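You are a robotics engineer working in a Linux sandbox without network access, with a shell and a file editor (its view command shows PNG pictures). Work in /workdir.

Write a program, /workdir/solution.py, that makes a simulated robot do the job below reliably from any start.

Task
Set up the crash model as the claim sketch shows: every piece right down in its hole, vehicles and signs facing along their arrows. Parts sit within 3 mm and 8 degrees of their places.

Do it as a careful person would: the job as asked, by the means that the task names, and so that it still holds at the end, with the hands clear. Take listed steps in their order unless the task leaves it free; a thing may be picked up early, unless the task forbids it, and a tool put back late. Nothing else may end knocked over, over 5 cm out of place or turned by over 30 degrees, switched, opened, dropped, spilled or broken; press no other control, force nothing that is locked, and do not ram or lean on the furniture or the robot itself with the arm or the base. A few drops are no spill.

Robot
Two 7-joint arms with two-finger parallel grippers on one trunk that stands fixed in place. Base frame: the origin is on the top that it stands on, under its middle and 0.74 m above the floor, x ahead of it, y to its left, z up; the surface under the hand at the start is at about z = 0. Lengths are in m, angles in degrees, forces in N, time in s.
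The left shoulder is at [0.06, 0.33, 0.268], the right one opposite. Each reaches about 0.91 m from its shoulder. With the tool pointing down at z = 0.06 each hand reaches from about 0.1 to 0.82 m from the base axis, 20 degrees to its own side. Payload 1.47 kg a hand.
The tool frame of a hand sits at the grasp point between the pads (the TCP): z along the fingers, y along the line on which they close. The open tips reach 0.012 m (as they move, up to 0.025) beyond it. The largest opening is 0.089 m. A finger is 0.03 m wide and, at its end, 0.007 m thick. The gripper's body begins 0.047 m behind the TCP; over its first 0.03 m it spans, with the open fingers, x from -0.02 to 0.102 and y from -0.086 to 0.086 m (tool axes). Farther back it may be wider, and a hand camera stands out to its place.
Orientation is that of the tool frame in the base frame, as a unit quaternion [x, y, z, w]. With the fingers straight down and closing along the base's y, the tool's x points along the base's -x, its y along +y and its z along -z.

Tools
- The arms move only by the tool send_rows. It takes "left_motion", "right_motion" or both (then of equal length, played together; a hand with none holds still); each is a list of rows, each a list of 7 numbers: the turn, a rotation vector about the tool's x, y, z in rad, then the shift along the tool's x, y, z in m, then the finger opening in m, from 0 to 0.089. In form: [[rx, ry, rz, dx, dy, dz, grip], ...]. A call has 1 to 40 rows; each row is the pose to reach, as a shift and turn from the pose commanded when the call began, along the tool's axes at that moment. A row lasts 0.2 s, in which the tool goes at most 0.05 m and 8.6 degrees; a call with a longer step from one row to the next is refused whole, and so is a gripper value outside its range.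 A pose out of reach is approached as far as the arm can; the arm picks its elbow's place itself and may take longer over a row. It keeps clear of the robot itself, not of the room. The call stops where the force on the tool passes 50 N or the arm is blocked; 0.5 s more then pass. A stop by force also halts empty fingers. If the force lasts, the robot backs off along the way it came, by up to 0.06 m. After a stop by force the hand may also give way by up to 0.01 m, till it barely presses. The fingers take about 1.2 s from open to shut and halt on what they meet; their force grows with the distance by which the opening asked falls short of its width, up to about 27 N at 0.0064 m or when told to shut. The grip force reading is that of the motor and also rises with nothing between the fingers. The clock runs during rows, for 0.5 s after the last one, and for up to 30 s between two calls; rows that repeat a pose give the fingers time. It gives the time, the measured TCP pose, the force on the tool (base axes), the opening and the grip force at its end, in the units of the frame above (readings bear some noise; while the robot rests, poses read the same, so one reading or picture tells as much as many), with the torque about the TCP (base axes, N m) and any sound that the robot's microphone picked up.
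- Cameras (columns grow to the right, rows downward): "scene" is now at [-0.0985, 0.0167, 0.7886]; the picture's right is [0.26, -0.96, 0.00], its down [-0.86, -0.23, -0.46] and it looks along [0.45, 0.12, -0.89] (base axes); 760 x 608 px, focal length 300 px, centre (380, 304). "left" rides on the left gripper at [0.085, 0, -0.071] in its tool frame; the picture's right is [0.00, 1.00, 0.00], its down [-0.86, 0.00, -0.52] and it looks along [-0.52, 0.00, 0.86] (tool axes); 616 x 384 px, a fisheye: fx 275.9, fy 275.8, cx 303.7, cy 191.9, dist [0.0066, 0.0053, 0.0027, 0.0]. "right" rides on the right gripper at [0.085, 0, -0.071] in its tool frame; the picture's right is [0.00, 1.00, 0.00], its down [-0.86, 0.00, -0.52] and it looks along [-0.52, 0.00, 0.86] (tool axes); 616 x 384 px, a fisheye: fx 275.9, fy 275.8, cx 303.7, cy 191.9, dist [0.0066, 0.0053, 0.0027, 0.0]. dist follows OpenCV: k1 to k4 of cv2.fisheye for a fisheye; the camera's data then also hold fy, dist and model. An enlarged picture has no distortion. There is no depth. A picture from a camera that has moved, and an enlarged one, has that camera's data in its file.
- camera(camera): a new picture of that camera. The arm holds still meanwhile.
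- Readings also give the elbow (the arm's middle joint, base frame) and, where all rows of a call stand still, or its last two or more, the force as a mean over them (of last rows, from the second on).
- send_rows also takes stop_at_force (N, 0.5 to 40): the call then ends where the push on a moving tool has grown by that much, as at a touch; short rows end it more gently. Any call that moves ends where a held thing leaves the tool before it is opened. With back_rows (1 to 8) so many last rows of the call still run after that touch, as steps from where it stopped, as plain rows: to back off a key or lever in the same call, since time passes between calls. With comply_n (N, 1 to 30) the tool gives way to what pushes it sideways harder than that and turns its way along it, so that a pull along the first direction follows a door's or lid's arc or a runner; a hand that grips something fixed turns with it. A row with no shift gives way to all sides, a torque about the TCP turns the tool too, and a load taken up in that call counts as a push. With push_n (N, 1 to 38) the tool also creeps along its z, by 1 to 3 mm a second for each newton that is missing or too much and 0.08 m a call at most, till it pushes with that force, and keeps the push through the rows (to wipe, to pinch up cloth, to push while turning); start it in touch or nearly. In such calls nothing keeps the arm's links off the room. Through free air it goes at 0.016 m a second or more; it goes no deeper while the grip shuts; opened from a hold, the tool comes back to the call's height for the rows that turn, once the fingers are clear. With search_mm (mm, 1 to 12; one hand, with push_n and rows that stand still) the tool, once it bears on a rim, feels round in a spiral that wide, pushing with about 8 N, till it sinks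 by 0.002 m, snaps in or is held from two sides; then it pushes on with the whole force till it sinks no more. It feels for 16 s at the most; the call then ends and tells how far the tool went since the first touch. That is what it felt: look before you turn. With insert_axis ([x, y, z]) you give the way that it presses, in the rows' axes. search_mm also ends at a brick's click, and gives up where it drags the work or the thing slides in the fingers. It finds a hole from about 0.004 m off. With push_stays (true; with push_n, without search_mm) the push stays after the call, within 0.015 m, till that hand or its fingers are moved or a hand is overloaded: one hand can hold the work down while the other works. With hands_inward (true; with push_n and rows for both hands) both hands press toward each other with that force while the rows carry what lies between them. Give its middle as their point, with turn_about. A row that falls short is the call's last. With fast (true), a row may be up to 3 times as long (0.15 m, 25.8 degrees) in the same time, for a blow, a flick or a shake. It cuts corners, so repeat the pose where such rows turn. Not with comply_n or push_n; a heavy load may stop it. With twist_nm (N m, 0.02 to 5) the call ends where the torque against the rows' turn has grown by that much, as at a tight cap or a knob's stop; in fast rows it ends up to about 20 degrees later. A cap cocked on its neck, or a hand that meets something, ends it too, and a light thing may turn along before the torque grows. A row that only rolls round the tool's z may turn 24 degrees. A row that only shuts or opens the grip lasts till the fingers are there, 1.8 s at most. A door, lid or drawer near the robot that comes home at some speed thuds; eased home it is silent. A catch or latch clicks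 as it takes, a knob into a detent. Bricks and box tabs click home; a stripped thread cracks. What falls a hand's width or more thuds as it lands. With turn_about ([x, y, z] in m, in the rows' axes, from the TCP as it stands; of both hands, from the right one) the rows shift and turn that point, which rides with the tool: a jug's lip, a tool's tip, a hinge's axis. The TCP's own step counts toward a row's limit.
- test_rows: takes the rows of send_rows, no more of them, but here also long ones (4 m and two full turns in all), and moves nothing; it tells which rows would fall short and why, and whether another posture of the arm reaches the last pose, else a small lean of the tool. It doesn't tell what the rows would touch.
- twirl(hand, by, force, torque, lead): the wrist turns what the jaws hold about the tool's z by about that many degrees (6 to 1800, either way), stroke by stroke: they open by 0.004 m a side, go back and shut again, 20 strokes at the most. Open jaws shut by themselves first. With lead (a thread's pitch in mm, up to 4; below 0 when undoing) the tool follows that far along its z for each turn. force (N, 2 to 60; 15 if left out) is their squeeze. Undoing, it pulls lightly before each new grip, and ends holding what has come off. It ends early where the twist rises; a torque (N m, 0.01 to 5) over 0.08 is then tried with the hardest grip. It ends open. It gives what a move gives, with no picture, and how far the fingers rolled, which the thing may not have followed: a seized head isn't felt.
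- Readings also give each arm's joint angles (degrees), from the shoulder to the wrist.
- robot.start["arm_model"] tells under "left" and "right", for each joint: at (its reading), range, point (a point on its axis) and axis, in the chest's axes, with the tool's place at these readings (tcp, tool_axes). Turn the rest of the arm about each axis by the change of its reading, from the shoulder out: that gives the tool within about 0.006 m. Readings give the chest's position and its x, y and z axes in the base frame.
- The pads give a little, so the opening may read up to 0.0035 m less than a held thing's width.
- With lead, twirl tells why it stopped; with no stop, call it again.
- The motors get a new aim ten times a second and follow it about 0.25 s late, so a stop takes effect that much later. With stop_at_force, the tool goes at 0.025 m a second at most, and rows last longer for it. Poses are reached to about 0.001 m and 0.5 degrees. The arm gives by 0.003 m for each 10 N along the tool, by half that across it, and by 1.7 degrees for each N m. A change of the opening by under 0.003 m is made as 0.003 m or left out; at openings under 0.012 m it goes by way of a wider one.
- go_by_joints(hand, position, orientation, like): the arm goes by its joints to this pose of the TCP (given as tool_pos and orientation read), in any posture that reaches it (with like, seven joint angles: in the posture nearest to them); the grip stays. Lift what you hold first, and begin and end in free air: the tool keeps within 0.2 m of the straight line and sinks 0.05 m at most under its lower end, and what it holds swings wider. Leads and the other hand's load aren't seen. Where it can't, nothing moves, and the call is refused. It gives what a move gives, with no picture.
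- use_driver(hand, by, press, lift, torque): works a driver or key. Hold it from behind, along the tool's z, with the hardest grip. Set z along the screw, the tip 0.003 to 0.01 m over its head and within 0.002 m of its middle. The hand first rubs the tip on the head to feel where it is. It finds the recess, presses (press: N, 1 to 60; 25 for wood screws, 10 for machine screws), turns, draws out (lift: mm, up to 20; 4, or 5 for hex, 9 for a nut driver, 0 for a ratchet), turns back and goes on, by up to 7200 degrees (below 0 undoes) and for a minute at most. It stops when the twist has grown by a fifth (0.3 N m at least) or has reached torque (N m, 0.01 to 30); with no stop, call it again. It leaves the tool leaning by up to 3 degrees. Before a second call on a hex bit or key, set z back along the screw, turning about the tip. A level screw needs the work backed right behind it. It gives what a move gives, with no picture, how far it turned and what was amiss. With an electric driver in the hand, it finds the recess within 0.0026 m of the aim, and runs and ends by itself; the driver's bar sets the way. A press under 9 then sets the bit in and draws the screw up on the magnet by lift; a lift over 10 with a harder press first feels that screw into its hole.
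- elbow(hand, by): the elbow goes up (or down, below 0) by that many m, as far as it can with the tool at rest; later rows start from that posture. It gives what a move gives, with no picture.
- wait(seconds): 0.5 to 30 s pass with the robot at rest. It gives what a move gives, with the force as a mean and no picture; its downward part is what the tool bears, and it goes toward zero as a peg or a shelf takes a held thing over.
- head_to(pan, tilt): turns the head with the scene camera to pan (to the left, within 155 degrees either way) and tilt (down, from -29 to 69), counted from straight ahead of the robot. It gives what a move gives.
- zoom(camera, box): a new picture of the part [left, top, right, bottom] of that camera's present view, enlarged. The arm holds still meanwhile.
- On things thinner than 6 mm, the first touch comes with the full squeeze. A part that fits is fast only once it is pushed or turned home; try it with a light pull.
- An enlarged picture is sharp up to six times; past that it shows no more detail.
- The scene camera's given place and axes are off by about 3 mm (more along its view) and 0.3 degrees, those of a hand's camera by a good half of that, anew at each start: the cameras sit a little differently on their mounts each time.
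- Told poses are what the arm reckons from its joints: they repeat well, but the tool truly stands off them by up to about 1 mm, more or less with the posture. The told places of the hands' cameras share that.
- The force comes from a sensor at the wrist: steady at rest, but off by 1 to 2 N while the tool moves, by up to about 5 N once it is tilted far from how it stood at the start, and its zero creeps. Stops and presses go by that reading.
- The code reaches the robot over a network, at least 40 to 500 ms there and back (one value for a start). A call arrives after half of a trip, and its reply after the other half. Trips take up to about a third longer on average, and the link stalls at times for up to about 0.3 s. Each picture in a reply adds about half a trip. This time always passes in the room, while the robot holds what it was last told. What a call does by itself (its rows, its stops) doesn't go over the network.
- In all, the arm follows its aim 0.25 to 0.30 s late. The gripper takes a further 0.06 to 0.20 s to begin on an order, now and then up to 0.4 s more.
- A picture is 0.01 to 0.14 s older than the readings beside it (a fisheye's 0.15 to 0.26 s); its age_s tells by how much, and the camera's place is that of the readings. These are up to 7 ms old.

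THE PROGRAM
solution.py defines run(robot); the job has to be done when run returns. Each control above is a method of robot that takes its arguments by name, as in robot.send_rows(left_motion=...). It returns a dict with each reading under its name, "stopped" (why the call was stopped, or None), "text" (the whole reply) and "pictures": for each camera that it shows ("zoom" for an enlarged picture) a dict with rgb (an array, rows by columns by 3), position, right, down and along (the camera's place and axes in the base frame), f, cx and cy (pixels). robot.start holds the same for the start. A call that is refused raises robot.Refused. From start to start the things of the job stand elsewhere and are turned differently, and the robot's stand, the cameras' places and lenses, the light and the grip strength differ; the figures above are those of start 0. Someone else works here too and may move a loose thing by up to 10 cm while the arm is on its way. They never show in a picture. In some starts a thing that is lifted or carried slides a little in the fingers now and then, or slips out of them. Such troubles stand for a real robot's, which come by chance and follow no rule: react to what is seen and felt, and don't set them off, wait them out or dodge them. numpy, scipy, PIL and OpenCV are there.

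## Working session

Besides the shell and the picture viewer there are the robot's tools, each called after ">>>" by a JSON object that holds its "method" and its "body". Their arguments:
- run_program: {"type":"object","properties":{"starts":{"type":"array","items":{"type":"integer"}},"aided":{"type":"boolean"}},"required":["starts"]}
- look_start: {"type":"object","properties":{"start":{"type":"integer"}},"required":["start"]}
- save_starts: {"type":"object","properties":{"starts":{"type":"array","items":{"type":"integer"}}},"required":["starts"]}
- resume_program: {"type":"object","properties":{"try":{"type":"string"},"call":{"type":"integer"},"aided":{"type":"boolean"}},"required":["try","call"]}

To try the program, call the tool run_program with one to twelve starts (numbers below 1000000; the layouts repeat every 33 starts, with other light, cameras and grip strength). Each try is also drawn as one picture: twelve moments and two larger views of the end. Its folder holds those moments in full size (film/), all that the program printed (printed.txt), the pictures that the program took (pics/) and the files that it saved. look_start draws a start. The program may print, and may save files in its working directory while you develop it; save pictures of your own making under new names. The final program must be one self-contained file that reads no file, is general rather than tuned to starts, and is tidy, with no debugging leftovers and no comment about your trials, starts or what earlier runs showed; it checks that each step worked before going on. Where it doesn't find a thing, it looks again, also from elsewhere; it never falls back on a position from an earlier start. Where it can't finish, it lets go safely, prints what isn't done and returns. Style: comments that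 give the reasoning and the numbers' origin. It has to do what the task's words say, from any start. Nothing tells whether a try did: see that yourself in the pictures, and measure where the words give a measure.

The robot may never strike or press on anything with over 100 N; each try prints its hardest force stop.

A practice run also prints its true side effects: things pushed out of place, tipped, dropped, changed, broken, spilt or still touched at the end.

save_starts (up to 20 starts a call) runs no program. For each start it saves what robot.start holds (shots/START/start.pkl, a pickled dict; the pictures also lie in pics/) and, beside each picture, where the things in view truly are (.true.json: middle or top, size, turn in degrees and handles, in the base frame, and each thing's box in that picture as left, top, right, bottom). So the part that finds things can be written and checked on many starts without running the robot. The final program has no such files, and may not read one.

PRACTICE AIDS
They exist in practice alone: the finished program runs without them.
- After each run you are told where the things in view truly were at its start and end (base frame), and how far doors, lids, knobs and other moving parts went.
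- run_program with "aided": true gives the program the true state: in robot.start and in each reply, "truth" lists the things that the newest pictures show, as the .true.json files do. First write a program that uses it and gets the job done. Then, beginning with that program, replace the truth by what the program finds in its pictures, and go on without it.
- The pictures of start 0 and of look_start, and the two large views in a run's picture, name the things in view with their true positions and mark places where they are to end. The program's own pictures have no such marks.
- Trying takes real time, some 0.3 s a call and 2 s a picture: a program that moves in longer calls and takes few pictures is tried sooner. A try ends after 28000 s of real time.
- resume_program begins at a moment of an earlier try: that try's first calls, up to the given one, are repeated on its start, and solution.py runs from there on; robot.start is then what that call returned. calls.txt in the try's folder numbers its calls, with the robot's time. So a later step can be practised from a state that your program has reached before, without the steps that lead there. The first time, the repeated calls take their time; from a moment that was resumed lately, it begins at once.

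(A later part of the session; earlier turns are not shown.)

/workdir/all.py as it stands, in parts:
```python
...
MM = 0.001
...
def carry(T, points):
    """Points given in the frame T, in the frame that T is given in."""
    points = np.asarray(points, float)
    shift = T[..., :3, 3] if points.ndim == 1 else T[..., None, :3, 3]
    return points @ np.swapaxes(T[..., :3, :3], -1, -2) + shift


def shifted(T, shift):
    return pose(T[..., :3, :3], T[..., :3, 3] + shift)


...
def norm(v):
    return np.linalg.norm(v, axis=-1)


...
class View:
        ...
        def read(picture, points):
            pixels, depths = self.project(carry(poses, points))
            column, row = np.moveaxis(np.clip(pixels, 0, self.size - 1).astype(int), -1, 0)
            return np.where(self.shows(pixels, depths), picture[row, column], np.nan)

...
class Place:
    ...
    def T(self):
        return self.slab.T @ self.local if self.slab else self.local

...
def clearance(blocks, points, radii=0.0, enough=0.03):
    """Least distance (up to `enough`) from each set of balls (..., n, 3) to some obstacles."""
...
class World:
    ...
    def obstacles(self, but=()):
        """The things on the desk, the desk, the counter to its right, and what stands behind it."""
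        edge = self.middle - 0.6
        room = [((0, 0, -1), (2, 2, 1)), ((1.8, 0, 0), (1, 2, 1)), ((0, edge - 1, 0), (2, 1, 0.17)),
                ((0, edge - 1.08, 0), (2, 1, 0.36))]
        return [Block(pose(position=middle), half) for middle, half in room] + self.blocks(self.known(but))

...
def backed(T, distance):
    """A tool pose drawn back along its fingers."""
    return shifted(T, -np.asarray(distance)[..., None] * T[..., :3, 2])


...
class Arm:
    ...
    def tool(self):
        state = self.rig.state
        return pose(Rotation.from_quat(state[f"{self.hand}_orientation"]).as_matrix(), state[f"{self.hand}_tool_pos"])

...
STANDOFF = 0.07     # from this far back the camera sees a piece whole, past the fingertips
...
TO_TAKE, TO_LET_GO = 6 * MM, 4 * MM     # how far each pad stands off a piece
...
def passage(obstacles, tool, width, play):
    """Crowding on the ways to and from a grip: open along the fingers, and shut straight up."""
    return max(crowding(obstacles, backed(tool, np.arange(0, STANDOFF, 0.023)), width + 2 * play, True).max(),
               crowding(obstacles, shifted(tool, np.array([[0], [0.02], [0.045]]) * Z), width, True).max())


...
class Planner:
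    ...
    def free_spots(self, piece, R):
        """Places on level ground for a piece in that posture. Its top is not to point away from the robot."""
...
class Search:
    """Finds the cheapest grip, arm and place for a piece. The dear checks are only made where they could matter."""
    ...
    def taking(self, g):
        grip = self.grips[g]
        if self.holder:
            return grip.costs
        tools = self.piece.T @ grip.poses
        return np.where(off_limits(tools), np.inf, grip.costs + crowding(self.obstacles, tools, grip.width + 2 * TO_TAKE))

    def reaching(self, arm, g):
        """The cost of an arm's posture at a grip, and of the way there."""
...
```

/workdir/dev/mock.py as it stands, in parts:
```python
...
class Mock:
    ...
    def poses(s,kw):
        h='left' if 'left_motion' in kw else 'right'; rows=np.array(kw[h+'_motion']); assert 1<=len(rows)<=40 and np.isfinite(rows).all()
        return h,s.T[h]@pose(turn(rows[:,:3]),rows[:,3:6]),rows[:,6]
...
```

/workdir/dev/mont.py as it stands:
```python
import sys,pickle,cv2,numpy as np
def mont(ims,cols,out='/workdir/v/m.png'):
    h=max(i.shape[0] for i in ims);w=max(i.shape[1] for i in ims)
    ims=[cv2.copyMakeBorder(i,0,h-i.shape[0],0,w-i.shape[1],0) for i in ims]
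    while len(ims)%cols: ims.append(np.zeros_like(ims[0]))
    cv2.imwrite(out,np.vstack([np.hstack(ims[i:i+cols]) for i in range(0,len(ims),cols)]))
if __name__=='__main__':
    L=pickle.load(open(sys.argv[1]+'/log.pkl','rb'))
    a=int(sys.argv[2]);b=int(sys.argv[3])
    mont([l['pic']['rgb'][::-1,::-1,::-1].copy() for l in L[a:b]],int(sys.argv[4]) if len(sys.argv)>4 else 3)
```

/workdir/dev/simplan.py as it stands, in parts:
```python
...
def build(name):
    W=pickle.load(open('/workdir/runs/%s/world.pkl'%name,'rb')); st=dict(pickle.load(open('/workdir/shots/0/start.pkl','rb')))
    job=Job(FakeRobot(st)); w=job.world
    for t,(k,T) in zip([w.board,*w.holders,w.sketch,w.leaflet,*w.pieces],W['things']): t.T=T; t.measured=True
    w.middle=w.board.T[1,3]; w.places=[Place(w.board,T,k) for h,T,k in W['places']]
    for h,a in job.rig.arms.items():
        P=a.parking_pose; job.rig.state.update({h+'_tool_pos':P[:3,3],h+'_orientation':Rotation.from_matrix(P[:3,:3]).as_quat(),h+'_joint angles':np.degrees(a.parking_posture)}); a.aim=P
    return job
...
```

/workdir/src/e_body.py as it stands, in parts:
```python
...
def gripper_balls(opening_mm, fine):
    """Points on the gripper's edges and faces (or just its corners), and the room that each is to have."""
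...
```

```bash
cd /workdir && cat src/i_survey.py
```

```text
# ---------------------------------------------------------------- taking stock

# Large pieces are looked for first: once found, they can't be taken for smaller ones.
SEARCH_ORDER = [(*VEHICLES, "tree"), (*SIGNS, "marker", "barrel", "lamp"), ("hydrant",)]
SURE = 0.5     # least trust in a sighting


def alike(a, b):
    """Whether two pieces or sightings agree in kind and, to about 35 degrees, in stance and heading."""
    return a.kind == b.kind and (norm(a.T[:3, 2] - b.T[:3, 2]) if is_round(a.kind) else angle_between(a.T, b.T)) < 0.6


class Survey:
    """Finds the things on the desk and keeps track of them."""

    def __init__(self, rig):
        self.rig, self.world = rig, rig.world
        self.mirages = []       # (kind, place) where a close look showed no such piece

    def take_stock(self):
        world = self.world
        for arm in self.rig.arms.values():        # straight up first: nothing is known of the desk yet
            arm.line(shifted(arm.aim, np.array([-0.05, 0, 0.12])))
        self.park()
        self.find_furnishings([world.board, world.sketch, world.leaflet, *world.holders])
        if world.board.T is None or world.sketch.T is None:
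            raise Setback("the board or the sketch is not to be seen")
        pairs = [[world.board], [world.sketch, world.leaflet], world.holders]
        world.middle = np.median([np.mean([thing.T[1, 3] for thing in pair]) for pair in pairs
                                  if all(thing.T is not None for thing in pair)])
        seen = world.board.T
        for arm in self.rig.arms.values():
            with suppress(NoWay):        # piece and hole are measured in one picture, so most of that error cancels anyway
                self.calibrate(arm)
            arm.park()
        error = (world.board.T - seen)[:3, 3]        # the head's camera is off by what a hand's finds the board moved
        if norm(error) < 0.02:
            self.rig.scene_error = error
            for thing in world.known([world.board]):
                thing.T = flat_pose(thing, *(thing.T[:3, 3] + error)[:2], yaw_of(thing.T))
        self.read_sketch()
        self.complete()

    def park(self):
        for arm in self.rig.arms.values():
            arm.park()

    def wide_views(self):
        """Ever other views of the desk as a whole."""
        for pan in (None, 0, 25, -25):
            if pan is not None:
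                self.rig.turn_head(pan)
            yield self.rig.look("scene", np.array([0.3, self.world.middle + (pan or 0) * 0.01, 0]), 480)
        for hand, side in SIDES.items():
            yield self.rig.look(hand, np.array([0.35, 0.3 * side, 0]), 330)

    def find_furnishings(self, missing):
        """Finds the board, stands or holders, wherever they are on the desk; tells whether all were found."""
        for view in self.wide_views():
            for thing in list(missing):
                T, share = find_flat(self.rig.expect(view, thing), thing, self.world.ground(thing))
                log(thing.kind, None if T is None else (T[:3, 3] / MM, "yaw %.1f share %.2f" % (yaw_of(T) / DEG, share)))  #dbg
                if share > 0.5:
                    self.world.shift(thing, T)
                    missing = [other for other in missing if other is not thing]
                    if thing is self.world.board:
                        self.balance(view)
            if not missing:
                return True
        return False

    def check_furnishings(self):
        """Clears the view and finds again whichever of the board, holders and stands has been moved."""
        self.park()
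        world, view = self.world, next(self.wide_views())
        moved = []
        for thing in world.known(world.pieces):
            T, share = fit_flat(self.rig.expect(view, thing), thing, thing.T, (5, 3, 2), 4 * MM)
            log("  still there?", thing.kind, "%.2f" % share, (T - thing.T)[:3, 3] / MM)  #dbg
            if share < 0.35:
                moved.append(thing)
        if moved:
            self.find_furnishings(moved)

    def balance(self, view):
        """Takes the colour cast out of a view, and of that camera's later ones."""
        gain = colour_cast(self.rig.expect(view, self.world.board), self.world.board.T)
        if gain is not None:
            self.rig.gains[view.name] = self.rig.gains[view.name] * gain
            view.tint(gain)

    def calibrate(self, arm):
        """Measures how a hand's camera sits on its mount.

        Where the pads show gives that across the line of sight, the board's known height along it.
        """
        board = self.world.board
        self.go_and_see(arm, board.T[:3, 3], 0.3)
        view = self.rig.look(arm.hand, carry(arm.tool, Z * 0.02), 520)
        T, board_share = fit_edges(BOARD, board.T, self.rig.expect(view, board), stiffness(0.01, 2 * DEG), (16, 8, 4, 3))
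        self.balance(view)
        view.expect([])
        fingers, prior = Shape(finger_parts(arm.gap)[:4]), stiffness(3 * MM, 0.05 * DEG)
        starts = shifted(arm.tool, grid((-3, 0, 3), (-6, -3, 0, 3, 6), (-3, 0, 3)) * MM @ view.camera[:3, :3].T)
        pads, share = max((fit_edges(fingers, start, view, prior, (12, 8, 4, 3), arm.tool) for start in starts), key=lambda fit: fit[1])
        if min(share, board_share) > 0.55:
            error, sight = arm.tool[:3, 3] - pads[:3, 3], carry(arm.tool, Z * 0.005) - view.origin
            error += sight * (BOARD_TOP - T[2, 3] - error[2]) / sight[2]
            arm.camera_error = arm.tool[:3, :3].T @ error
            board.T = flat_pose(board, *(T[:3, 3] + error)[:2], yaw_of(T))
        log("pads", arm.hand, arm.camera_error / MM, "shares %.2f %.2f" % (share, board_share), board.T[:3, 3] / MM)  #dbg

    def read_sketch(self):
        """Reads the sketch with the scene camera or, where that leaves doubt, with a hand's."""
        sketch = self.world.sketch
        middle = carry(sketch.T @ MAP, np.zeros(3))
        for camera in ("scene", "right", "left"):
            if camera != "scene":
                self.go_and_see(self.rig.arms[camera], middle, 0.36, (50, 35, 65), towards=-sketch.T[:3, 1])
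            view = self.rig.look(camera, middle, 1200 if camera == "scene" else 450)
            T = fit_edges(SKETCH, sketch.T, self.rig.expect(view, sketch), stiffness(0.01, 2 * DEG), (12, 8, 5, 3, 3))[0]
            self.world.places = read_sketch(view, T, self.world.board)
            self.park()
            if self.world.places:
                return
        raise Setback("the sketch can't be read")

    def viewpoints(self, arm, point, distance, heights, towards):
        """Tool poses from which the hand's camera has a free sight of a point, the handiest first.

        `heights` are elevations in degrees, in order of preference; `towards` is a preferred side.
        """
        obstacles = self.world.obstacles() + arm.robot_blocks()
        points, room = gripper_balls(round(FULLY_OPEN / MM), False)
        options = []
        for rank, azimuth in product(range(len(heights)), np.arange(0, 360, 30) * DEG):
            elevation = heights[rank] * DEG
            outward = np.array([np.cos(azimuth) * np.cos(elevation), np.sin(azimuth) * np.cos(elevation), np.sin(elevation)])
            right = np.array([np.sin(azimuth), -np.cos(azimuth), 0])
            T = pose(np.column_stack([right, np.cross(right, outward), -outward]), point + distance * outward) @ inverse(CAMERA)
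            cost = arm.posture(T, obstacles)[1]
            if np.isfinite(cost) and clearance(obstacles, carry(T, points), room) > 0.025:
                sight = point + np.arange(0.055, distance, 0.01)[:, None] * outward
                hidden = clearance(obstacles, sight) < 0.012
                options.append((cost + 0.5 * rank + 4 * hidden + 0.3 * angle_between(T, arm.tool) - 4 * outward @ towards, T))
        return [T for _, T in sorted(options, key=lambda option: option[0])]

    def go_and_see(self, arm, point, distance, heights=(65, 80, 50), towards=np.zeros(3)):
        arm.other.park()
        for T in self.viewpoints(arm, point, distance, heights, towards)[:4]:
            try:
                return arm.travel(T, FULLY_OPEN)
            except NoWay:
                continue
        raise NoWay("no viewpoint can be reached")

    def send_a_camera(self, point, distance, **wishes):
        """Brings the handier arm's camera to see a point; gives that arm, or None."""
        for arm in sorted(self.rig.arms.values(), key=lambda arm: -point[1] * SIDES[arm.hand] - 0.1 * arm.other.parked):
            try:
                self.go_and_see(arm, point, distance, **wishes)
                return arm
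            except NoWay:
                continue
        return None

    def lost(self):
        return [piece for piece in self.world.pieces if piece.T is None]

    def spot(self, views, any_way=False, sure=SURE):
        """Looks for the lost pieces in some views."""
        ground = self.world.ground()
        for kinds in SEARCH_ORDER:
            found = [sighting for kind in kinds if any(piece.kind == kind for piece in self.lost()) for view in views
                     for sighting in sightings(self.rig.expect(view), kind, ground, self.world.on_desk, any_way)]
            found = [sighting for sighting in found if sighting.trust > sure + 0.15 * sum(
                kind == sighting.kind and norm(place - sighting.centre) < 0.02 for kind, place in self.mirages)]
            for sighting in sorted(found, key=lambda sighting: -sighting.merit):
                piece = next((piece for piece in self.lost() if piece.kind == sighting.kind), None)
                if piece:
                    self.rig.expect(sighting.view)        # what has been found since may explain it
                    sighting.weigh()
                    if sighting.trust > sure and all(norm(other.centre - sighting.centre) > 0.018
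                                                     for other in self.world.known() if other in self.world.pieces):
                        piece.T, piece.measured, piece.place = sighting.T, False, None
                        log("  found", piece.kind, sighting.view.name, "%.2f" % sighting.trust, (piece.centre / MM).round(), "up %.2f" % piece.T[2, 2])  #dbg

    def search(self):
        """Searches the desk till no piece is lost: from the head, then by hand where the head can't see.

        A second round looks at everything by hand, also for pieces that lean on something.
        """
        desk = grid(np.arange(-0.04, 0.62, 0.02), self.world.middle + np.arange(-0.6, 0.61, 0.02), (0.025,))
        desk = desk[self.world.on_desk(desk)]
        self.check_furnishings()
        views = [self.rig.look("scene", np.array([x, self.world.middle + y, 0]), 1600)
                 for x, y in product((0.07, 0.25, 0.47), (-0.45, -0.15, 0.15, 0.45))]
        self.spot(views)
        self.spot(views)        # with most things explained, the faint ones stand out
        for thorough in (False, True):
            unseen = desk if thorough else self.beyond(desk, views)
            while self.lost() and len(unseen):
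                crowd = norm(unseen[:, None] - unseen) < 0.11
                near = crowd[np.argmax(crowd.sum(1))]
                point = unseen[near].mean(0)
                unseen = unseen[~near]
                arm = self.send_a_camera(point, 0.38)
                if arm:
                    view = self.rig.look(arm.hand, point, 720)
                    self.spot([view], thorough, SURE - 0.1 * thorough)
                    unseen = self.beyond(unseen, [view])
            if not thorough:
                self.spot(views, True)

    def beyond(self, points, views):
        """Those points round which no view would show a whole piece."""
        for view in views:
            around = points[:, None] + 0.025 * np.array([X, -X, Y, -Y]) + 0.03 * Z
            points = points[~self.rig.expect(view).shows(*view.project(around)).all(1)]
        return points

    def examine(self, piece, view, reach=0.045):
        """Measures a piece in a close view, against the poses and kinds that it could be taken for.

        Tells whether it is there, within `reach` of where it was thought to be.
        """
        ground, centre = self.world.ground(), piece.centre
        self.rig.expect(view, piece)
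        kinds = SIGNS if piece.kind in SIGNS and not piece.measured else [piece.kind]
        found = [rival for kind in kinds for rival in with_rivals(Sighting(view, kind, ground, piece.T), ground)]
        if not piece.measured or found[0].trust < 0.75:
            for kind in kinds:
                found += with_rivals(Sighting(view, kind, ground, drawn_to_colours(view, kind, piece.T)), ground)
                found += sightings(view, kind, ground, lambda points: norm((points - centre)[:, :2]) < reach, True, 2)
        # A near tie is no reason to doubt what was seen before.
        as_before = [other for other in found if piece.measured and alike(other, piece) and norm(other.centre - centre) < 0.01]
        best = max(found, key=lambda sighting: sighting.merit * (1.2 if sighting in as_before else 1))
        log("  examined", piece.kind, "as", best.kind, "%.2f" % best.trust, (best.centre / MM).round(1), "moved %.1f" % (norm(best.centre - centre) / MM), "up %.2f gap %.1f" % (best.T[2, 2], best.gap / MM), "plain" if best.plain else "")  #dbg
        if best.kind != piece.kind or best.trust < SURE:
            return False
        rivals = [other.merit for other in found if not alike(other, best)]
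        log("    rival %.2f" % (max(rivals, default=0) / best.merit))  #dbg
        piece.T = self.trued(best)
        piece.measured = best in as_before or (best.plain and max(rivals, default=0) < 0.8 * best.merit)
        for place in self.world.free_places(piece.kind):
            off = inverse(place.T) @ piece.T
            if piece.measured and norm(off[:3, 3]) < 5 * MM and off[2, 2] > 0.98 and (is_round(piece.kind) or off[0, 0] > 0.98):
                self.accept(piece, place, view)
        return True

    def trued(self, sighting):
        """A piece that seems nearly upright is so exactly, and a round one in a hole is turned as the hole is."""
        T, shape, ground = sighting.T, SHAPES[sighting.kind], self.world.ground()
        if T[2, 2] < np.cos(8 * DEG):
            return T
        yaw, doubt = yaw_of(T), 5 * DEG
        if is_round(sighting.kind) and ground.seated(T):
            slab = self.world.slab_under(T[:3, 3])
            yaw, doubt = yaw_of(min(slab.T @ holes_of(slab), key=lambda hole: norm((hole - T)[:3, 3]))), 0.2 * DEG
        upright, share = fit_edges(shape, pose(turn(Z * yaw), T[:3, 3]), sighting.view, stiffness(4 * MM, (0.2 * DEG, 0.2 * DEG, doubt)),
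                                   sighting.view.reaches(T[:3, 3], 1.5, 1, 0.7), gap_below=ground.gap_below(shape))
        log("    trued %.2f -> %.2f" % (sighting.share, share), (upright - T)[:3, 3] / MM)  #dbg
        return upright if share > sighting.share - 0.12 else T

    def sits_in(self, piece, place, view):
        """Whether a piece shows right down in a place, and not back to front.

        The peg ties it to the hole, so how far it shows from there gives its height.
        """
        self.rig.expect(view, piece)
        prior, reaches = stiffness((0.3 * MM, 0.3 * MM, 4 * MM), 2 * DEG), view.reaches(place.T[:3, 3], 3, 2, 1.2, 0.6)
        T, share = fit_edges(piece.shape, place.T, view, prior, reaches)
        off = inverse(place.T) @ T
        log("  sits?", piece.kind, view.name, "share %.2f" % share, off[:3, 3] / MM, turn_of(off[:3, :3]) / DEG)  #dbg
        if piece.kind in VEHICLES and fit_edges(piece.shape, place.T @ HALF_TURN, view, prior, reaches)[1] > share + 0.05:
            return False
        if piece.kind in SIGNS and printed_side(view, T) < 0:
            return False
        off_turn = np.arccos(min(off[2, 2], 1)) if is_round(piece.kind) else angle_between(T, place.T)
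        return share > 0.55 and norm(off[:2, 3]) < 2 * MM and abs(off[2, 3]) < 2.5 * MM and off_turn < 6 * DEG

    def accept(self, piece, place, view):
        """Counts a piece as being in a place if a view shows it there; tells whether it does."""
        if not self.sits_in(piece, place, view):
            return False
        piece.T, piece.measured, piece.place = place.T, True, place.drawn if place.kind else None
        return True

    def review(self):
        """Checks from the head that all that has been placed is still there. What is in doubt gets a close look."""
        self.check_furnishings()
        board, unchecked = self.world.board, [piece for piece in self.world.pieces if piece.place]
        for corner in grid((-0.08, 0.08), (-0.06, 0.06), (0.03,)):
            view = self.rig.look("scene", carry(board.T, corner), 1800)
            if self.refit(board, view, 4 * MM):
                unchecked = [piece for piece in unchecked
                             if not (self.shows_well(piece, view) and self.sits_in(piece, piece.place, view))]
        for piece in unchecked:
            piece.measured, piece.place = False, None
        self.complete()

    def shows_well(self, piece, view):
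        """Whether a view shows most of a piece and, of a sign, which side is its face."""
        shows = self.rig.expect(view, piece).shows(*view.project(carry(piece.T, piece.shape.corners)), 8)
        return shows.mean() > 0.7 and (piece.kind not in SIGNS or printed_side(view, piece.T) > 0)

    def close_up(self, arm, piece, margin=0.03):
        """A picture of a piece with a margin round it, as far as the camera can enlarge (sixfold)."""
        self.rig.rest()
        distance = norm(piece.centre - carry(arm.tool, CAMERA[:3, 3]))
        return self.rig.look(arm.hand, piece.centre, min(1600, 308 * distance / (piece.shape.radius + margin)))

    def in_sight(self, arm, piece):
        """Whether a hand's camera, where it is, has a good view of a piece."""
        camera = arm.tool @ CAMERA
        sight = piece.centre - camera[:3, 3]
        way = camera[:3, 3] + sight * np.linspace(0, 1, 40)[:, None]
        fingers = gripper_shape(round(arm.gap / MM), False)
        rays = (carry(piece.T, piece.shape.corners) - camera[:3, 3]) @ arm.tool[:3, :3]
        return (norm(sight) < 0.36 and unit(sight) @ camera[:3, 2] > np.cos(30 * DEG)
                and clearance(self.world.obstacles([piece]) + TRUNK_BLOCKS, way[:-4]) > 0.01
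                and not np.isfinite(fingers.cast(CAMERA[:3, 3], rays)[0]).any())

    def confirm(self, piece, attempt):
        """Looks closely at a piece, each attempt from another side, and at what else is in doubt there."""
        side = np.zeros(3) if attempt == 0 else turn(Z * attempt * 110 * DEG) @ X
        if piece.kind in SIGNS and piece.T[2, 2] > 0.7:        # a sign that stands is best seen from before or behind
            side += 0.7 * piece.T[:3, 0] * np.sign(piece.T[0, 0] * -1)
        arm = self.send_a_camera(piece.centre, 0.25, heights=(55, 70, 45), towards=side)
        if arm is None:
            return self.give_up_on(piece)
        for other in self.world.pieces:
            if other.T is not None and not other.measured and (other is piece or self.in_sight(arm, other)):
                view = self.close_up(arm, other)
                self.refit_slabs(view)
                if not self.examine(other, view) and other is piece:
                    self.give_up_on(piece)
                    self.spot([view], True)

    def give_up_on(self, piece):
        """The piece isn't where it was thought to be. Only a surer sighting there will count from now on."""
        self.mirages.append((piece.kind, piece.centre))
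        piece.lose()

    def refit(self, slab, view, doubt):
        """Corrects the board or a holder by what shows of it in a view; tells whether that fits."""
        T, share = fit_flat(self.rig.expect(view, slab), slab, slab.T, (24, 12, 6, 4, 3), doubt)
        log("    refit", slab.kind, "share %.2f" % share, (T - slab.T)[:3, 3] / MM, turn_of(T[:3, :3] @ slab.T[:3, :3].T) / DEG)  #dbg
        if share > 0.55:
            slab.T = T
            for piece in self.world.pieces:
                if piece.place:
                    piece.T = piece.place.T
        return share > 0.55

    def refit_slabs(self, view):
        for slab in self.world.slabs():
            if len(self.rig.expect(view, slab).outline(slab.shape, slab.T, 100)[0]) > 25:
                self.refit(slab, view, 4 * MM)

    def complete(self):
        """Searches and looks till every piece is known for sure, or three rounds are spent."""
        for attempt in range(3):
            if self.lost():
                self.search()
            for piece in sorted(self.world.pieces, key=lambda piece: 0 if piece.T is None else -piece.centre[1]):
                if piece.T is not None and not piece.measured:
                    self.confirm(piece, attempt)
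```

```bash
cd /workdir && cat dev/lib.py | head -60 && cat dev/build.py && cat > dev/t45.py <<'E'
exec(open('/workdir/dev/simplan.py').read().split('if __name__')[0])
job=build('w_25'); w=job.world
p=min(w.pieces,key=lambda p:norm(p.centre-(0.017,-0.245,0.015))); print(p.kind,p.T.round(2))
pl=job.planner
places=pl.free_spots(p,p.T[:3,:3]); print(len(places),[ (q.T[:3,3].round(2), q.T[:3,2].round(1)) for q in places][:8])
s=Search(job.rig,p,rough=True)
for g,grip in enumerate(s.grips):
    c=s.taking(g)
    if np.isfinite(c).any():
        r=[s.reaching(a,g) for a in s.arms]
        if np.isfinite(r).any():
            ks=np.flatnonzero(np.isfinite(c))
            print(g,grip.width,(p.T[:3,:3]@grip.axes)[:,2].round(2),np.round(r,1),[ (round(c[k],1),round(passage(s.obstacles,p.T@grip.poses[k],grip.width,TO_TAKE),1)) for k in ks][:6])
E
python dev/t45.py
```

```text
import glob,sys,pickle,os
def source(upto='z'):
    return ''.join(open(f).read() for f in sorted(glob.glob('/workdir/src/*.py')) if os.path.basename(f)[0]<=upto)
exec(compile(source(),'/workdir/all.py','exec'))
open('/workdir/all.py','w').write(source())
np.set_printoptions(precision=3,suppress=True,linewidth=170)
sys.path.insert(0,'/workdir/dev')
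from mont import mont
NAMES={'model car':'car','model pickup':'pickup','model van':'van','model bus':'bus','impact marker':'marker','model hydrant':'hydrant','model barrel':'barrel','stop sign':'stop sign','speed limit sign':'speed sign','school sign':'school sign','model tree':'tree','model street lamp':'lamp'}
def cam_of(p): return pose(Rotation.from_matrix(np.column_stack([p['right'],p['down'],p['along']])).as_matrix(),p['position'])
def overlay(view,items,scale=1,crop=None,flip=True,reach=3,plain=False):
    im=np.clip(view.rgb,0,255).astype(np.uint8)[:,:,::-1].copy()
    im=(255*(im/255.)**0.75).astype(np.uint8)
    im=cv2.resize(im,None,fx=scale,fy=scale,interpolation=cv2.INTER_CUBIC)
    allp=[]
    for shape,T in items:
        pts,n,tg,w,inner=view.edges(shape,T,reach)
        px=view.project(carry(T,pts))[0]
        for p,t,ww,nn in zip(px,tg,w,n):
            ok=ww>0.25 and abs((p-t)@nn)<1.3
            q=(p+0.5)*scale-0.5
            cv2.circle(im,(int(q[0]*16),int(q[1]*16)),12,(0,255,0) if ok else (255,0,255),-1,cv2.LINE_AA,4)
        allp.append(view.project(carry(T,shape.corners))[0])
    if crop:
        p=allp[0]; c=((p.min(0)+p.max(0))/2*scale).astype(int); h=int((p.max(0)-p.min(0)).max()*scale*0.58)+4
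        im=cv2.getRectSubPix(im,(2*h,2*h),(float(c[0]),float(c[1]))); im=cv2.resize(im,(crop,crop),interpolation=cv2.INTER_AREA if 2*h>crop else cv2.INTER_CUBIC)
    return im[::-1,::-1].copy() if flip else im
import json,time
def rect(v,T,xr,yr,s):
    P=grid(np.arange(yr[1],yr[0],-1/s)-.5/s,np.arange(xr[0],xr[1],1/s)+.5/s,[0])[:,[1,0,2]]*MM
    uv,d=v.project(carry(T,P)); n=int(round((xr[1]-xr[0])*s))
    return cv2.remap(v.rgb,uv.reshape(-1,n,2).astype(np.float32),None,cv2.INTER_LINEAR)
def loadpic(path):
    j=json.load(open(path+'.json')); j={k:(np.array(v) if isinstance(v,list) else v) for k,v in j.items()}; j['rgb']=cv2.imread(path+'.png')[:,:,::-1].copy(); return j
def wire(v,items,gamma=0.6):
    im=np.clip(v.rgb,0,255).astype(np.uint8)[:,:,::-1].copy(); im=(255*(im/255.)**gamma).astype(np.uint8)
    for sh,T in items:
        for so in sh.solids:
            px,d=v.project(carry(T,so.corners))
            if d.min()>0.012: cv2.polylines(im,[cv2.convexHull((px*16).astype(np.int32))],True,(0,255,0),1,cv2.LINE_AA,4)
    return im
def log(*a): print(*a)
def keep(*a): pass
class FakeRobot:
    class Refused(Exception): pass
    def __init__(s,st): s.start=st
def restore(run,n):
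    """rig and view as they were at picture n of a run"""
    d=pickle.load(open('/workdir/runs/%s/v%03d.pkl'%(run,n),'rb')); d['pic']['rgb']=cv2.imdecode(d['pic']['rgb'],1)
    w=World(); rig=Rig(FakeRobot(dict(d['state'],pictures={})),w); w.middle=d['middle']
    for t,(k,T,m) in zip([w.board,*w.holders,w.sketch,w.leaflet,*w.pieces],d['things']): t.T,t.measured=T,m
    v=View(d['pic'],d['camera'],d['gain']); v.name=d['name']; v.body=[(TRUNK,pose())]+[p for a in rig.arms.values() for p in a.parts(v.name)]
    rig.expect(v); v.d=d
    return rig,v
def truth(n):
    out=[]
    for cam in ('scene','left','right'):
        j=json.load(open('/workdir/shots/%d/pics/000_%s.true.json'%(n%33,cam)))
        for t in (j if isinstance(j,list) else j['things']):
            if not any(t['name']==o['name'] and norm(np.array(t['centre'])-o['centre'])<1e-3 for o in out): out.append(t)
import glob,sys,re
s=''.join(open(f).read() for f in sorted(glob.glob('/workdir/src/*.py')))
if '--final' in sys.argv: s=''.join(l for l in s.splitlines(True) if not l.rstrip().endswith('#dbg'))
else: s+=open('/workdir/dev/dbg.py').read()
compile(s,'solution.py','exec'); open('/workdir/solution.py','w').write(s); print(len(s.splitlines()),'lines')
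tree [[ 0.34  0.    0.94 -0.01]
 [ 0.    1.    0.   -0.24]
 [-0.94  0.    0.34  0.01]
 [ 0.    0.    0.    1.  ]]
28 [(array([ 0.3 , -0.02,  0.03]), array([0. , 0.9, 0.3])), (array([ 0.31, -0.02,  0.03]), array([-0.5,  0.8,  0.3])), (array([ 0.32, -0.01,  0.03]), array([-0.8,  0.5,  0.3])), (array([0.32, 0.  , 0.03]), array([-0.9,  0. ,  0.3])), (array([0.32, 0.02, 0.03]), array([-0.8, -0.5,  0.3])), (array([0.31, 0.02, 0.03]), array([-0.5, -0.8,  0.3])), (array([0.3 , 0.03, 0.03]), array([-0. , -0.9,  0.3])), (array([ 0.38, -0.08,  0.03]), array([0. , 0.9, 0.3]))]
258 0.039 [-0.18 -0.68 -0.71] [2.1 inf] [(np.float64(8.3), np.float64(inf)), (np.float64(9.2), np.float64(inf)), (np.float64(7.4), np.float64(inf)), (np.float64(7.1), np.float64(inf)), (np.float64(7.0), np.float64(inf)), (np.float64(7.4), np.float64(inf))]
259 0.054 [-0.18 -0.68 -0.71] [2.6 inf] [(np.float64(9.0), np.float64(inf))]
783 0.039 [-0.18 -0.68 -0.71] [2.5 2.1] [(np.float64(7.7), np.float64(inf)), (np.float64(8.5), np.float64(inf)), (np.float64(7.2), np.float64(inf)), (np.float64(6.8), np.float64(inf)), (np.float64(6.7), np.float64(inf)), (np.float64(7.2), np.float64(inf))]
```

```bash
cd /workdir && cat >> dev/t45.py <<'E'
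grip=s.grips[783]; k=np.argmin(s.taking(783)); tool=p.T@grip.poses[k]; print(tool.round(3))
for nm,tools,op in (('back',backed(tool,np.arange(0,STANDOFF,0.023)),grip.width+2*TO_TAKE),('up',shifted(tool,np.array([[0],[0.02],[0.045]])*Z),grip.width)):
    pts,m=gripper_balls(round(op/MM),True)
    for T in tools:
        rs=[clearance([o],carry(T,pts),m,0.05) for o in s.obstacles]
        i=np.argmin(rs); o=s.obstacles[i]
        print(nm,round(rs[i]*1000,1),i,len(s.obstacles),getattr(o,'T',None)[:3,3].round(3) if hasattr(o,'T') else o.__dict__)
for o in w.pieces:
    if norm(o.centre-p.centre)<0.2: print(o.kind,(o.centre*1000).round(),o.T[2,2].round(2))
E
python dev/t45.py; cat src/e_body.py; cat shots/25/pics/000_scene.true.json | head -c 300
```

```text
tree [[ 0.34  0.    0.94 -0.01]
 [ 0.    1.    0.   -0.24]
 [-0.94  0.    0.34  0.01]
 [ 0.    0.    0.    1.  ]]
28 [(array([ 0.3 , -0.02,  0.03]), array([0. , 0.9, 0.3])), (array([ 0.31, -0.02,  0.03]), array([-0.5,  0.8,  0.3])), (array([ 0.32, -0.01,  0.03]), array([-0.8,  0.5,  0.3])), (array([0.32, 0.  , 0.03]), array([-0.9,  0. ,  0.3])), (array([0.32, 0.02, 0.03]), array([-0.8, -0.5,  0.3])), (array([0.31, 0.02, 0.03]), array([-0.5, -0.8,  0.3])), (array([0.3 , 0.03, 0.03]), array([-0. , -0.9,  0.3])), (array([ 0.38, -0.08,  0.03]), array([0. , 0.9, 0.3]))]
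258 0.039 [-0.18 -0.68 -0.71] [2.1 inf] [(np.float64(8.3), np.float64(inf)), (np.float64(9.2), np.float64(inf)), (np.float64(7.4), np.float64(inf)), (np.float64(7.1), np.float64(inf)), (np.float64(7.0), np.float64(inf)), (np.float64(7.4), np.float64(inf))]
259 0.054 [-0.18 -0.68 -0.71] [2.6 inf] [(np.float64(9.0), np.float64(inf))]
783 0.039 [-0.18 -0.68 -0.71] [2.5 2.1] [(np.float64(7.7), np.float64(inf)), (np.float64(8.5), np.float64(inf)), (np.float64(7.2), np.float64(inf)), (np.float64(6.8), np.float64(inf)), (np.float64(6.7), np.float64(inf)), (np.float64(7.2), np.float64(inf))]
[[ 0.183  0.966 -0.183  0.036]
 [ 0.683 -0.259 -0.683 -0.227]
 [-0.707 -0.    -0.707  0.037]
 [ 0.     0.     0.     1.   ]]
back 5.0 0 77 [ 0.  0. -1.]
back 21.3 0 77 [ 0.  0. -1.]
back 13.9 67 77 [0.015 0.    0.045]
back -1.8 67 77 [0.015 0.    0.045]
up 5.0 0 77 [ 0.  0. -1.]
up 21.3 74 77 [ 0.06 -0.33  0.09]
up 21.3 74 77 [ 0.06 -0.33  0.09]
barrel [ 162. -259.   16.] 1.0
tree [  17. -245.   15.] 0.34


# ---------------------------------------------------------------- the robot's body

SIDES = {"left": 1, "right": -1}
# Links and joint ranges of the arms, as robot.start["arm_model"] tells them.
UPPER_ARM, FOREARM, HAND = np.array([[0.0525, 0, 0.293], [-0.0775, 0, 0.3425], [-0.076, 0, 0.2468]])
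JOINT_LOW = np.radians([-175, -116, -175, -3, -175, -95, -175])
JOINT_HIGH = np.radians([175, 118, 175, 181, 175, 178, 175])
CAMERA = pose(np.column_stack([Y, unit([-0.856, 0, -0.517]), unit([-0.517, 0, 0.856])]), (0.085, 0, -0.071))
FULLY_OPEN = 0.0889


def shoulder(hand):
    return np.array([0.06, 0.33 * SIDES[hand], 0.268])


def about(axis, angles):
    return turn(np.multiply.outer(angles, axis))


def forward(hand, q):
    """Tool poses for rows of joint angles, and the balls (centres, radii) that enclose the arm's links."""
    s, q = -SIDES[hand], np.asarray(q).T
    R2 = about(Z, s * q[0]) @ about(Y, q[1])
    R3 = R2 @ about(Z, s * q[2])
    R4 = R3 @ about(Y, q[3])
    R6 = R4 @ about(Z, s * q[4]) @ about(Y, q[5])
    elbow = shoulder(hand) + R3 @ UPPER_ARM
    wrist = elbow + R4 @ FOREARM
    tool = pose(R6 @ about(Z, s * q[6] + np.pi), wrist + R6 @ HAND)
    balls = [shoulder(hand) + R2 @ Z * d for d in (0.08, 0.14, 0.2)] + [elbow]
    balls += [elbow + R4 @ (FOREARM[0], 0, d) for d in np.arange(0.04, 0.31, 0.05)] + [wrist]
    balls += [carry(tool, -Z * d) for d in (0.27, 0.235, 0.2, 0.165)]
    return tool, np.stack(balls, -2)


# Radii of these balls: upper arm, elbow, forearm, wrist, and the hand's shank.
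LINK_RADII = np.array([0.075] * 3 + [0.085] + [0.055] * 6 + [0.07] + [0.045] * 4)
BEYOND_ELBOW = np.s_[4:]


def arm_postures(hand, T):
    """All joint angles that reach a tool pose, with the last joint in steps of 3 degrees.

    That joint fixes the wrist's place, its distance the elbow's bend, and the wrist's cross axis,
    which stands square to the forearm, the plane of the arm.
    """
    s = -SIDES[hand]
    q7 = np.radians(np.arange(-171, 172, 3))
    R6 = T[:3, :3] @ about(Z, -s * q7 - np.pi)
    span = T[:3, 3] - R6 @ HAND - shoulder(hand)
    bend = (norm(span) ** 2 - UPPER_ARM @ UPPER_ARM - FOREARM @ FOREARM) / (2 * norm(UPPER_ARM) * norm(FOREARM))
    q4 = np.arccos(np.clip(bend, -1, 1)) + np.arctan2(*UPPER_ARM[::2]) - np.arctan2(*FOREARM[::2])
    E = about(Y, q4)
    own, line, cross_axis = unit(UPPER_ARM + E @ FOREARM), unit(span), R6[:, :, 1]
    own_side = np.cross(Y, own)
    along = (cross_axis * line).sum(1)
    square = cross_axis - along[:, None] * line
    cosine = -(E[:, :, 2] * own).sum(1) * along / ((E[:, :, 2] * own_side).sum(1) * norm(square) + 1e-12)
    possible = (np.abs(bend) < 0.98) & (np.abs(cosine) < 1)
    found = []
    for swing, lean in product((1, -1), repeat=2):
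        sine = swing * np.sqrt(np.maximum(1 - cosine ** 2, 0))
        side = cosine[:, None] * unit(square) + sine[:, None] * np.cross(line, unit(square))
        R3 = np.stack([side, np.cross(line, side), line], 2) @ np.stack([own_side, 0 * own + Y, own], 1)
        M = np.swapaxes(R3 @ E, 1, 2) @ R6
        found.append(np.column_stack([
            s * np.arctan2(lean * R3[:, 1, 2], lean * R3[:, 0, 2]), lean * np.arccos(np.clip(R3[:, 2, 2], -1, 1)),
            s * np.arctan2(lean * R3[:, 2, 1], -lean * R3[:, 2, 0]), q4,
            s * np.arctan2(-M[:, 0, 1], M[:, 1, 1]), np.arctan2(-M[:, 2, 0], M[:, 2, 2]), q7])[possible])
    q = np.vstack(found)
    return q[((q > JOINT_LOW + 6 * DEG) & (q < JOINT_HIGH - 6 * DEG)).all(1)]


def fingertip(opening):
    """How far the tips reach beyond the TCP: the fingers swing on 55 mm links."""
    return np.sqrt(0.055 ** 2 - (0.035465 - (FULLY_OPEN - opening) / 2) ** 2) - 0.03004


PAD_WIDTH, PAD_LENGTH, PAD_CORNER = 30 * MM, 39 * MM, 4 * MM


def finger_parts(opening):
    """Pads first, then their links (mm, tool frame), as measured from pictures."""
    y, tip = opening / 2 / MM, fingertip(opening) / MM
    pad = np.vstack([lathe((4, 0), sides=12)[:, :2] + (x, tip - 4) for x in (-11, 11)] + [grid((-15, 15), (tip - 39,))])

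    def link(half, *joints):
        discs = np.vstack([lathe((r, 0), sides=8)[:, :2] + (at_y, at_z) for at_y, at_z, r in joints])
        return prism(discs, (-half, half))[:, [1, 0, 2]]

    root, knee, knuckle = (y + 11, tip - 46, 8), (y + 25, tip - 61, 7), (0.73 * y + 47, tip - 80, 7)
    finger = [prism(pad, (y, y + 7)), box((-8, 8), (y + 7, y + 13), (tip - 48, tip - 10)), link(8, root, knee),
              link(7, knee, knuckle), link(14, root, (20, -72, 8)), link(7, knuckle, (35, -85, 8))]
    return [("black", part * (1, side, 1)) for part in finger for side in (1, -1)]


HAND_PARTS = [("white", np.vstack([box((-22, 22), (-50, 50), (-47,)), box((-33, 33), (-50, 50), (-110,)), lathe((38, -150))])),
              ("black", box((-55, -30), (-15, 15), (-120, -80))), ("black", box((70, 102), (-22, 22), (-100, -65))),
              ("black", np.vstack([box((30, 40), (-15, 15), (-130, -115)), box((80, 90), (-15, 15), (-105, -90))]))]


@lru_cache(None)
def gripper_shape(opening_mm, with_camera):
    return Shape(finger_parts(opening_mm * MM) + HAND_PARTS[:4 if with_camera else 1])


@lru_cache(None)
def gripper_balls(opening_mm, fine):
    """Points on the gripper's edges and faces (or just its corners), and the room that each is to have."""
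    points, room = [], []
    for k, solid in enumerate(gripper_shape(opening_mm, True).solids):
        pitch, margin = (4 * MM, 0) if k < 4 else (9 * MM, 2 * MM) if k < 12 else (11 * MM, 6 * MM)
        skin = solid.corners
        if fine:
            inner = grid(*(np.linspace(a, b, int((b - a) / pitch) + 2) for a, b in zip(skin.min(0), skin.max(0))))
            depth = (inner @ solid.planes[:, :3].T + solid.planes[:, 3]).max(1)
            skin = np.vstack([skin, solid.edge_points(pitch)[:, :3], inner[(depth < 1e-5) & (depth > -pitch / 2)]])
        skin = skin[np.unique(np.round(skin / (0.6 * pitch if k > 1 else MM)), axis=0, return_index=True)[1]]
        points.append(skin)
        room.append(np.full(len(skin), margin))
    return np.vstack(points), np.concatenate(room)


def arm_shape(balls):
    """The arm's links as white solids, for what they hide in a picture."""
    skins = (balls[:, None] + 1.1 * LINK_RADII[:, None, None] * sphere(20)) / MM
    return Shape([("white", skins[list(link)].reshape(-1, 3)) for link in ((0, 2), (2, 3), (3, 4), (4, 9), (10, 11), (11, 14))])


# The arms' pedestals and the head's mast, which leans back to the scene camera.
PEDESTALS = [("white", lathe(*rings) + (60, y, 0)) for y in (330, -330)
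             for rings in (((64, 0), (64, 12)), ((47, 0), (47, 170)), ((75, 170), (85, 270), (60, 335)))]
MAST = [("grey", lathe((56, 0), (56, 12))), ("black", box((-35, 65), (-32, 32), (0, 90))),
        ("grey", np.vstack([box((-30, 30), (-25, 25), (60,)), box((-170, -110), (-25, 25), (680,))]))]
TRUNK = Shape(PEDESTALS + MAST)
{"time_s": 0.0, "things": [{"name": "model pickup", "centre": [0.43, -0.442, 0.018], "size": [0.074, 0.028, 0.036], "yaw": -97.0, "tilt": 0, "foot_top_z": [0.0, 0.036], "box": [505, 232, 532, 245]}, {"name": "model car", "centre": [0.255, 0.305, 0.025], "size": [0.068, 0.028, 0.032], "yaw": -90.0, "
```

>>> {"method": "look_start", "body": {"start": 25}}

```text
time_s: 0.0
left_tool_pos: [0.4327, 0.1637, 0.2761]
left_orientation: [0.0, 1.0, 0.0, 0.0]
left_contact_force: [0.0, 0.0, 0.0]
left_wrist_torque: [0.0, 0.0, 0.0]
left_finger_gap: 0.0888
left_grip_force: 0.1
left_joint angles: [39.4, -13.8, -13.9, 123.0, -3.5, 70.4, -153.0]
left_elbow: [0.052, 0.3531, 0.5651]
right_tool_pos: [0.3951, -0.2415, 0.2882]
right_orientation: [0.001, 1.0, 0.001, 0.001]
right_contact_force: [0.0, 0.0, 0.0]
right_wrist_torque: [0.0, 0.0, 0.0]
right_finger_gap: 0.0888
right_grip_force: 0.0
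right_joint angles: [75.1, -40.8, -45.3, 130.2, -28.0, 82.0, -138.2]
right_elbow: [0.0538, -0.498, 0.514]
chest position: [0.0001, 0.0001, 0.2681]
chest axes: [[1.0, 0.0, 0.0], [0.0, 1.0, 0.0], [0.0, 0.0, 1.0]]
head pan, tilt: [-1.6, 66.7]
pictures: runs/019_start25/pics/000_scene.png, runs/019_start25/pics/000_right.png, runs/019_start25/pics/000_left.png
```

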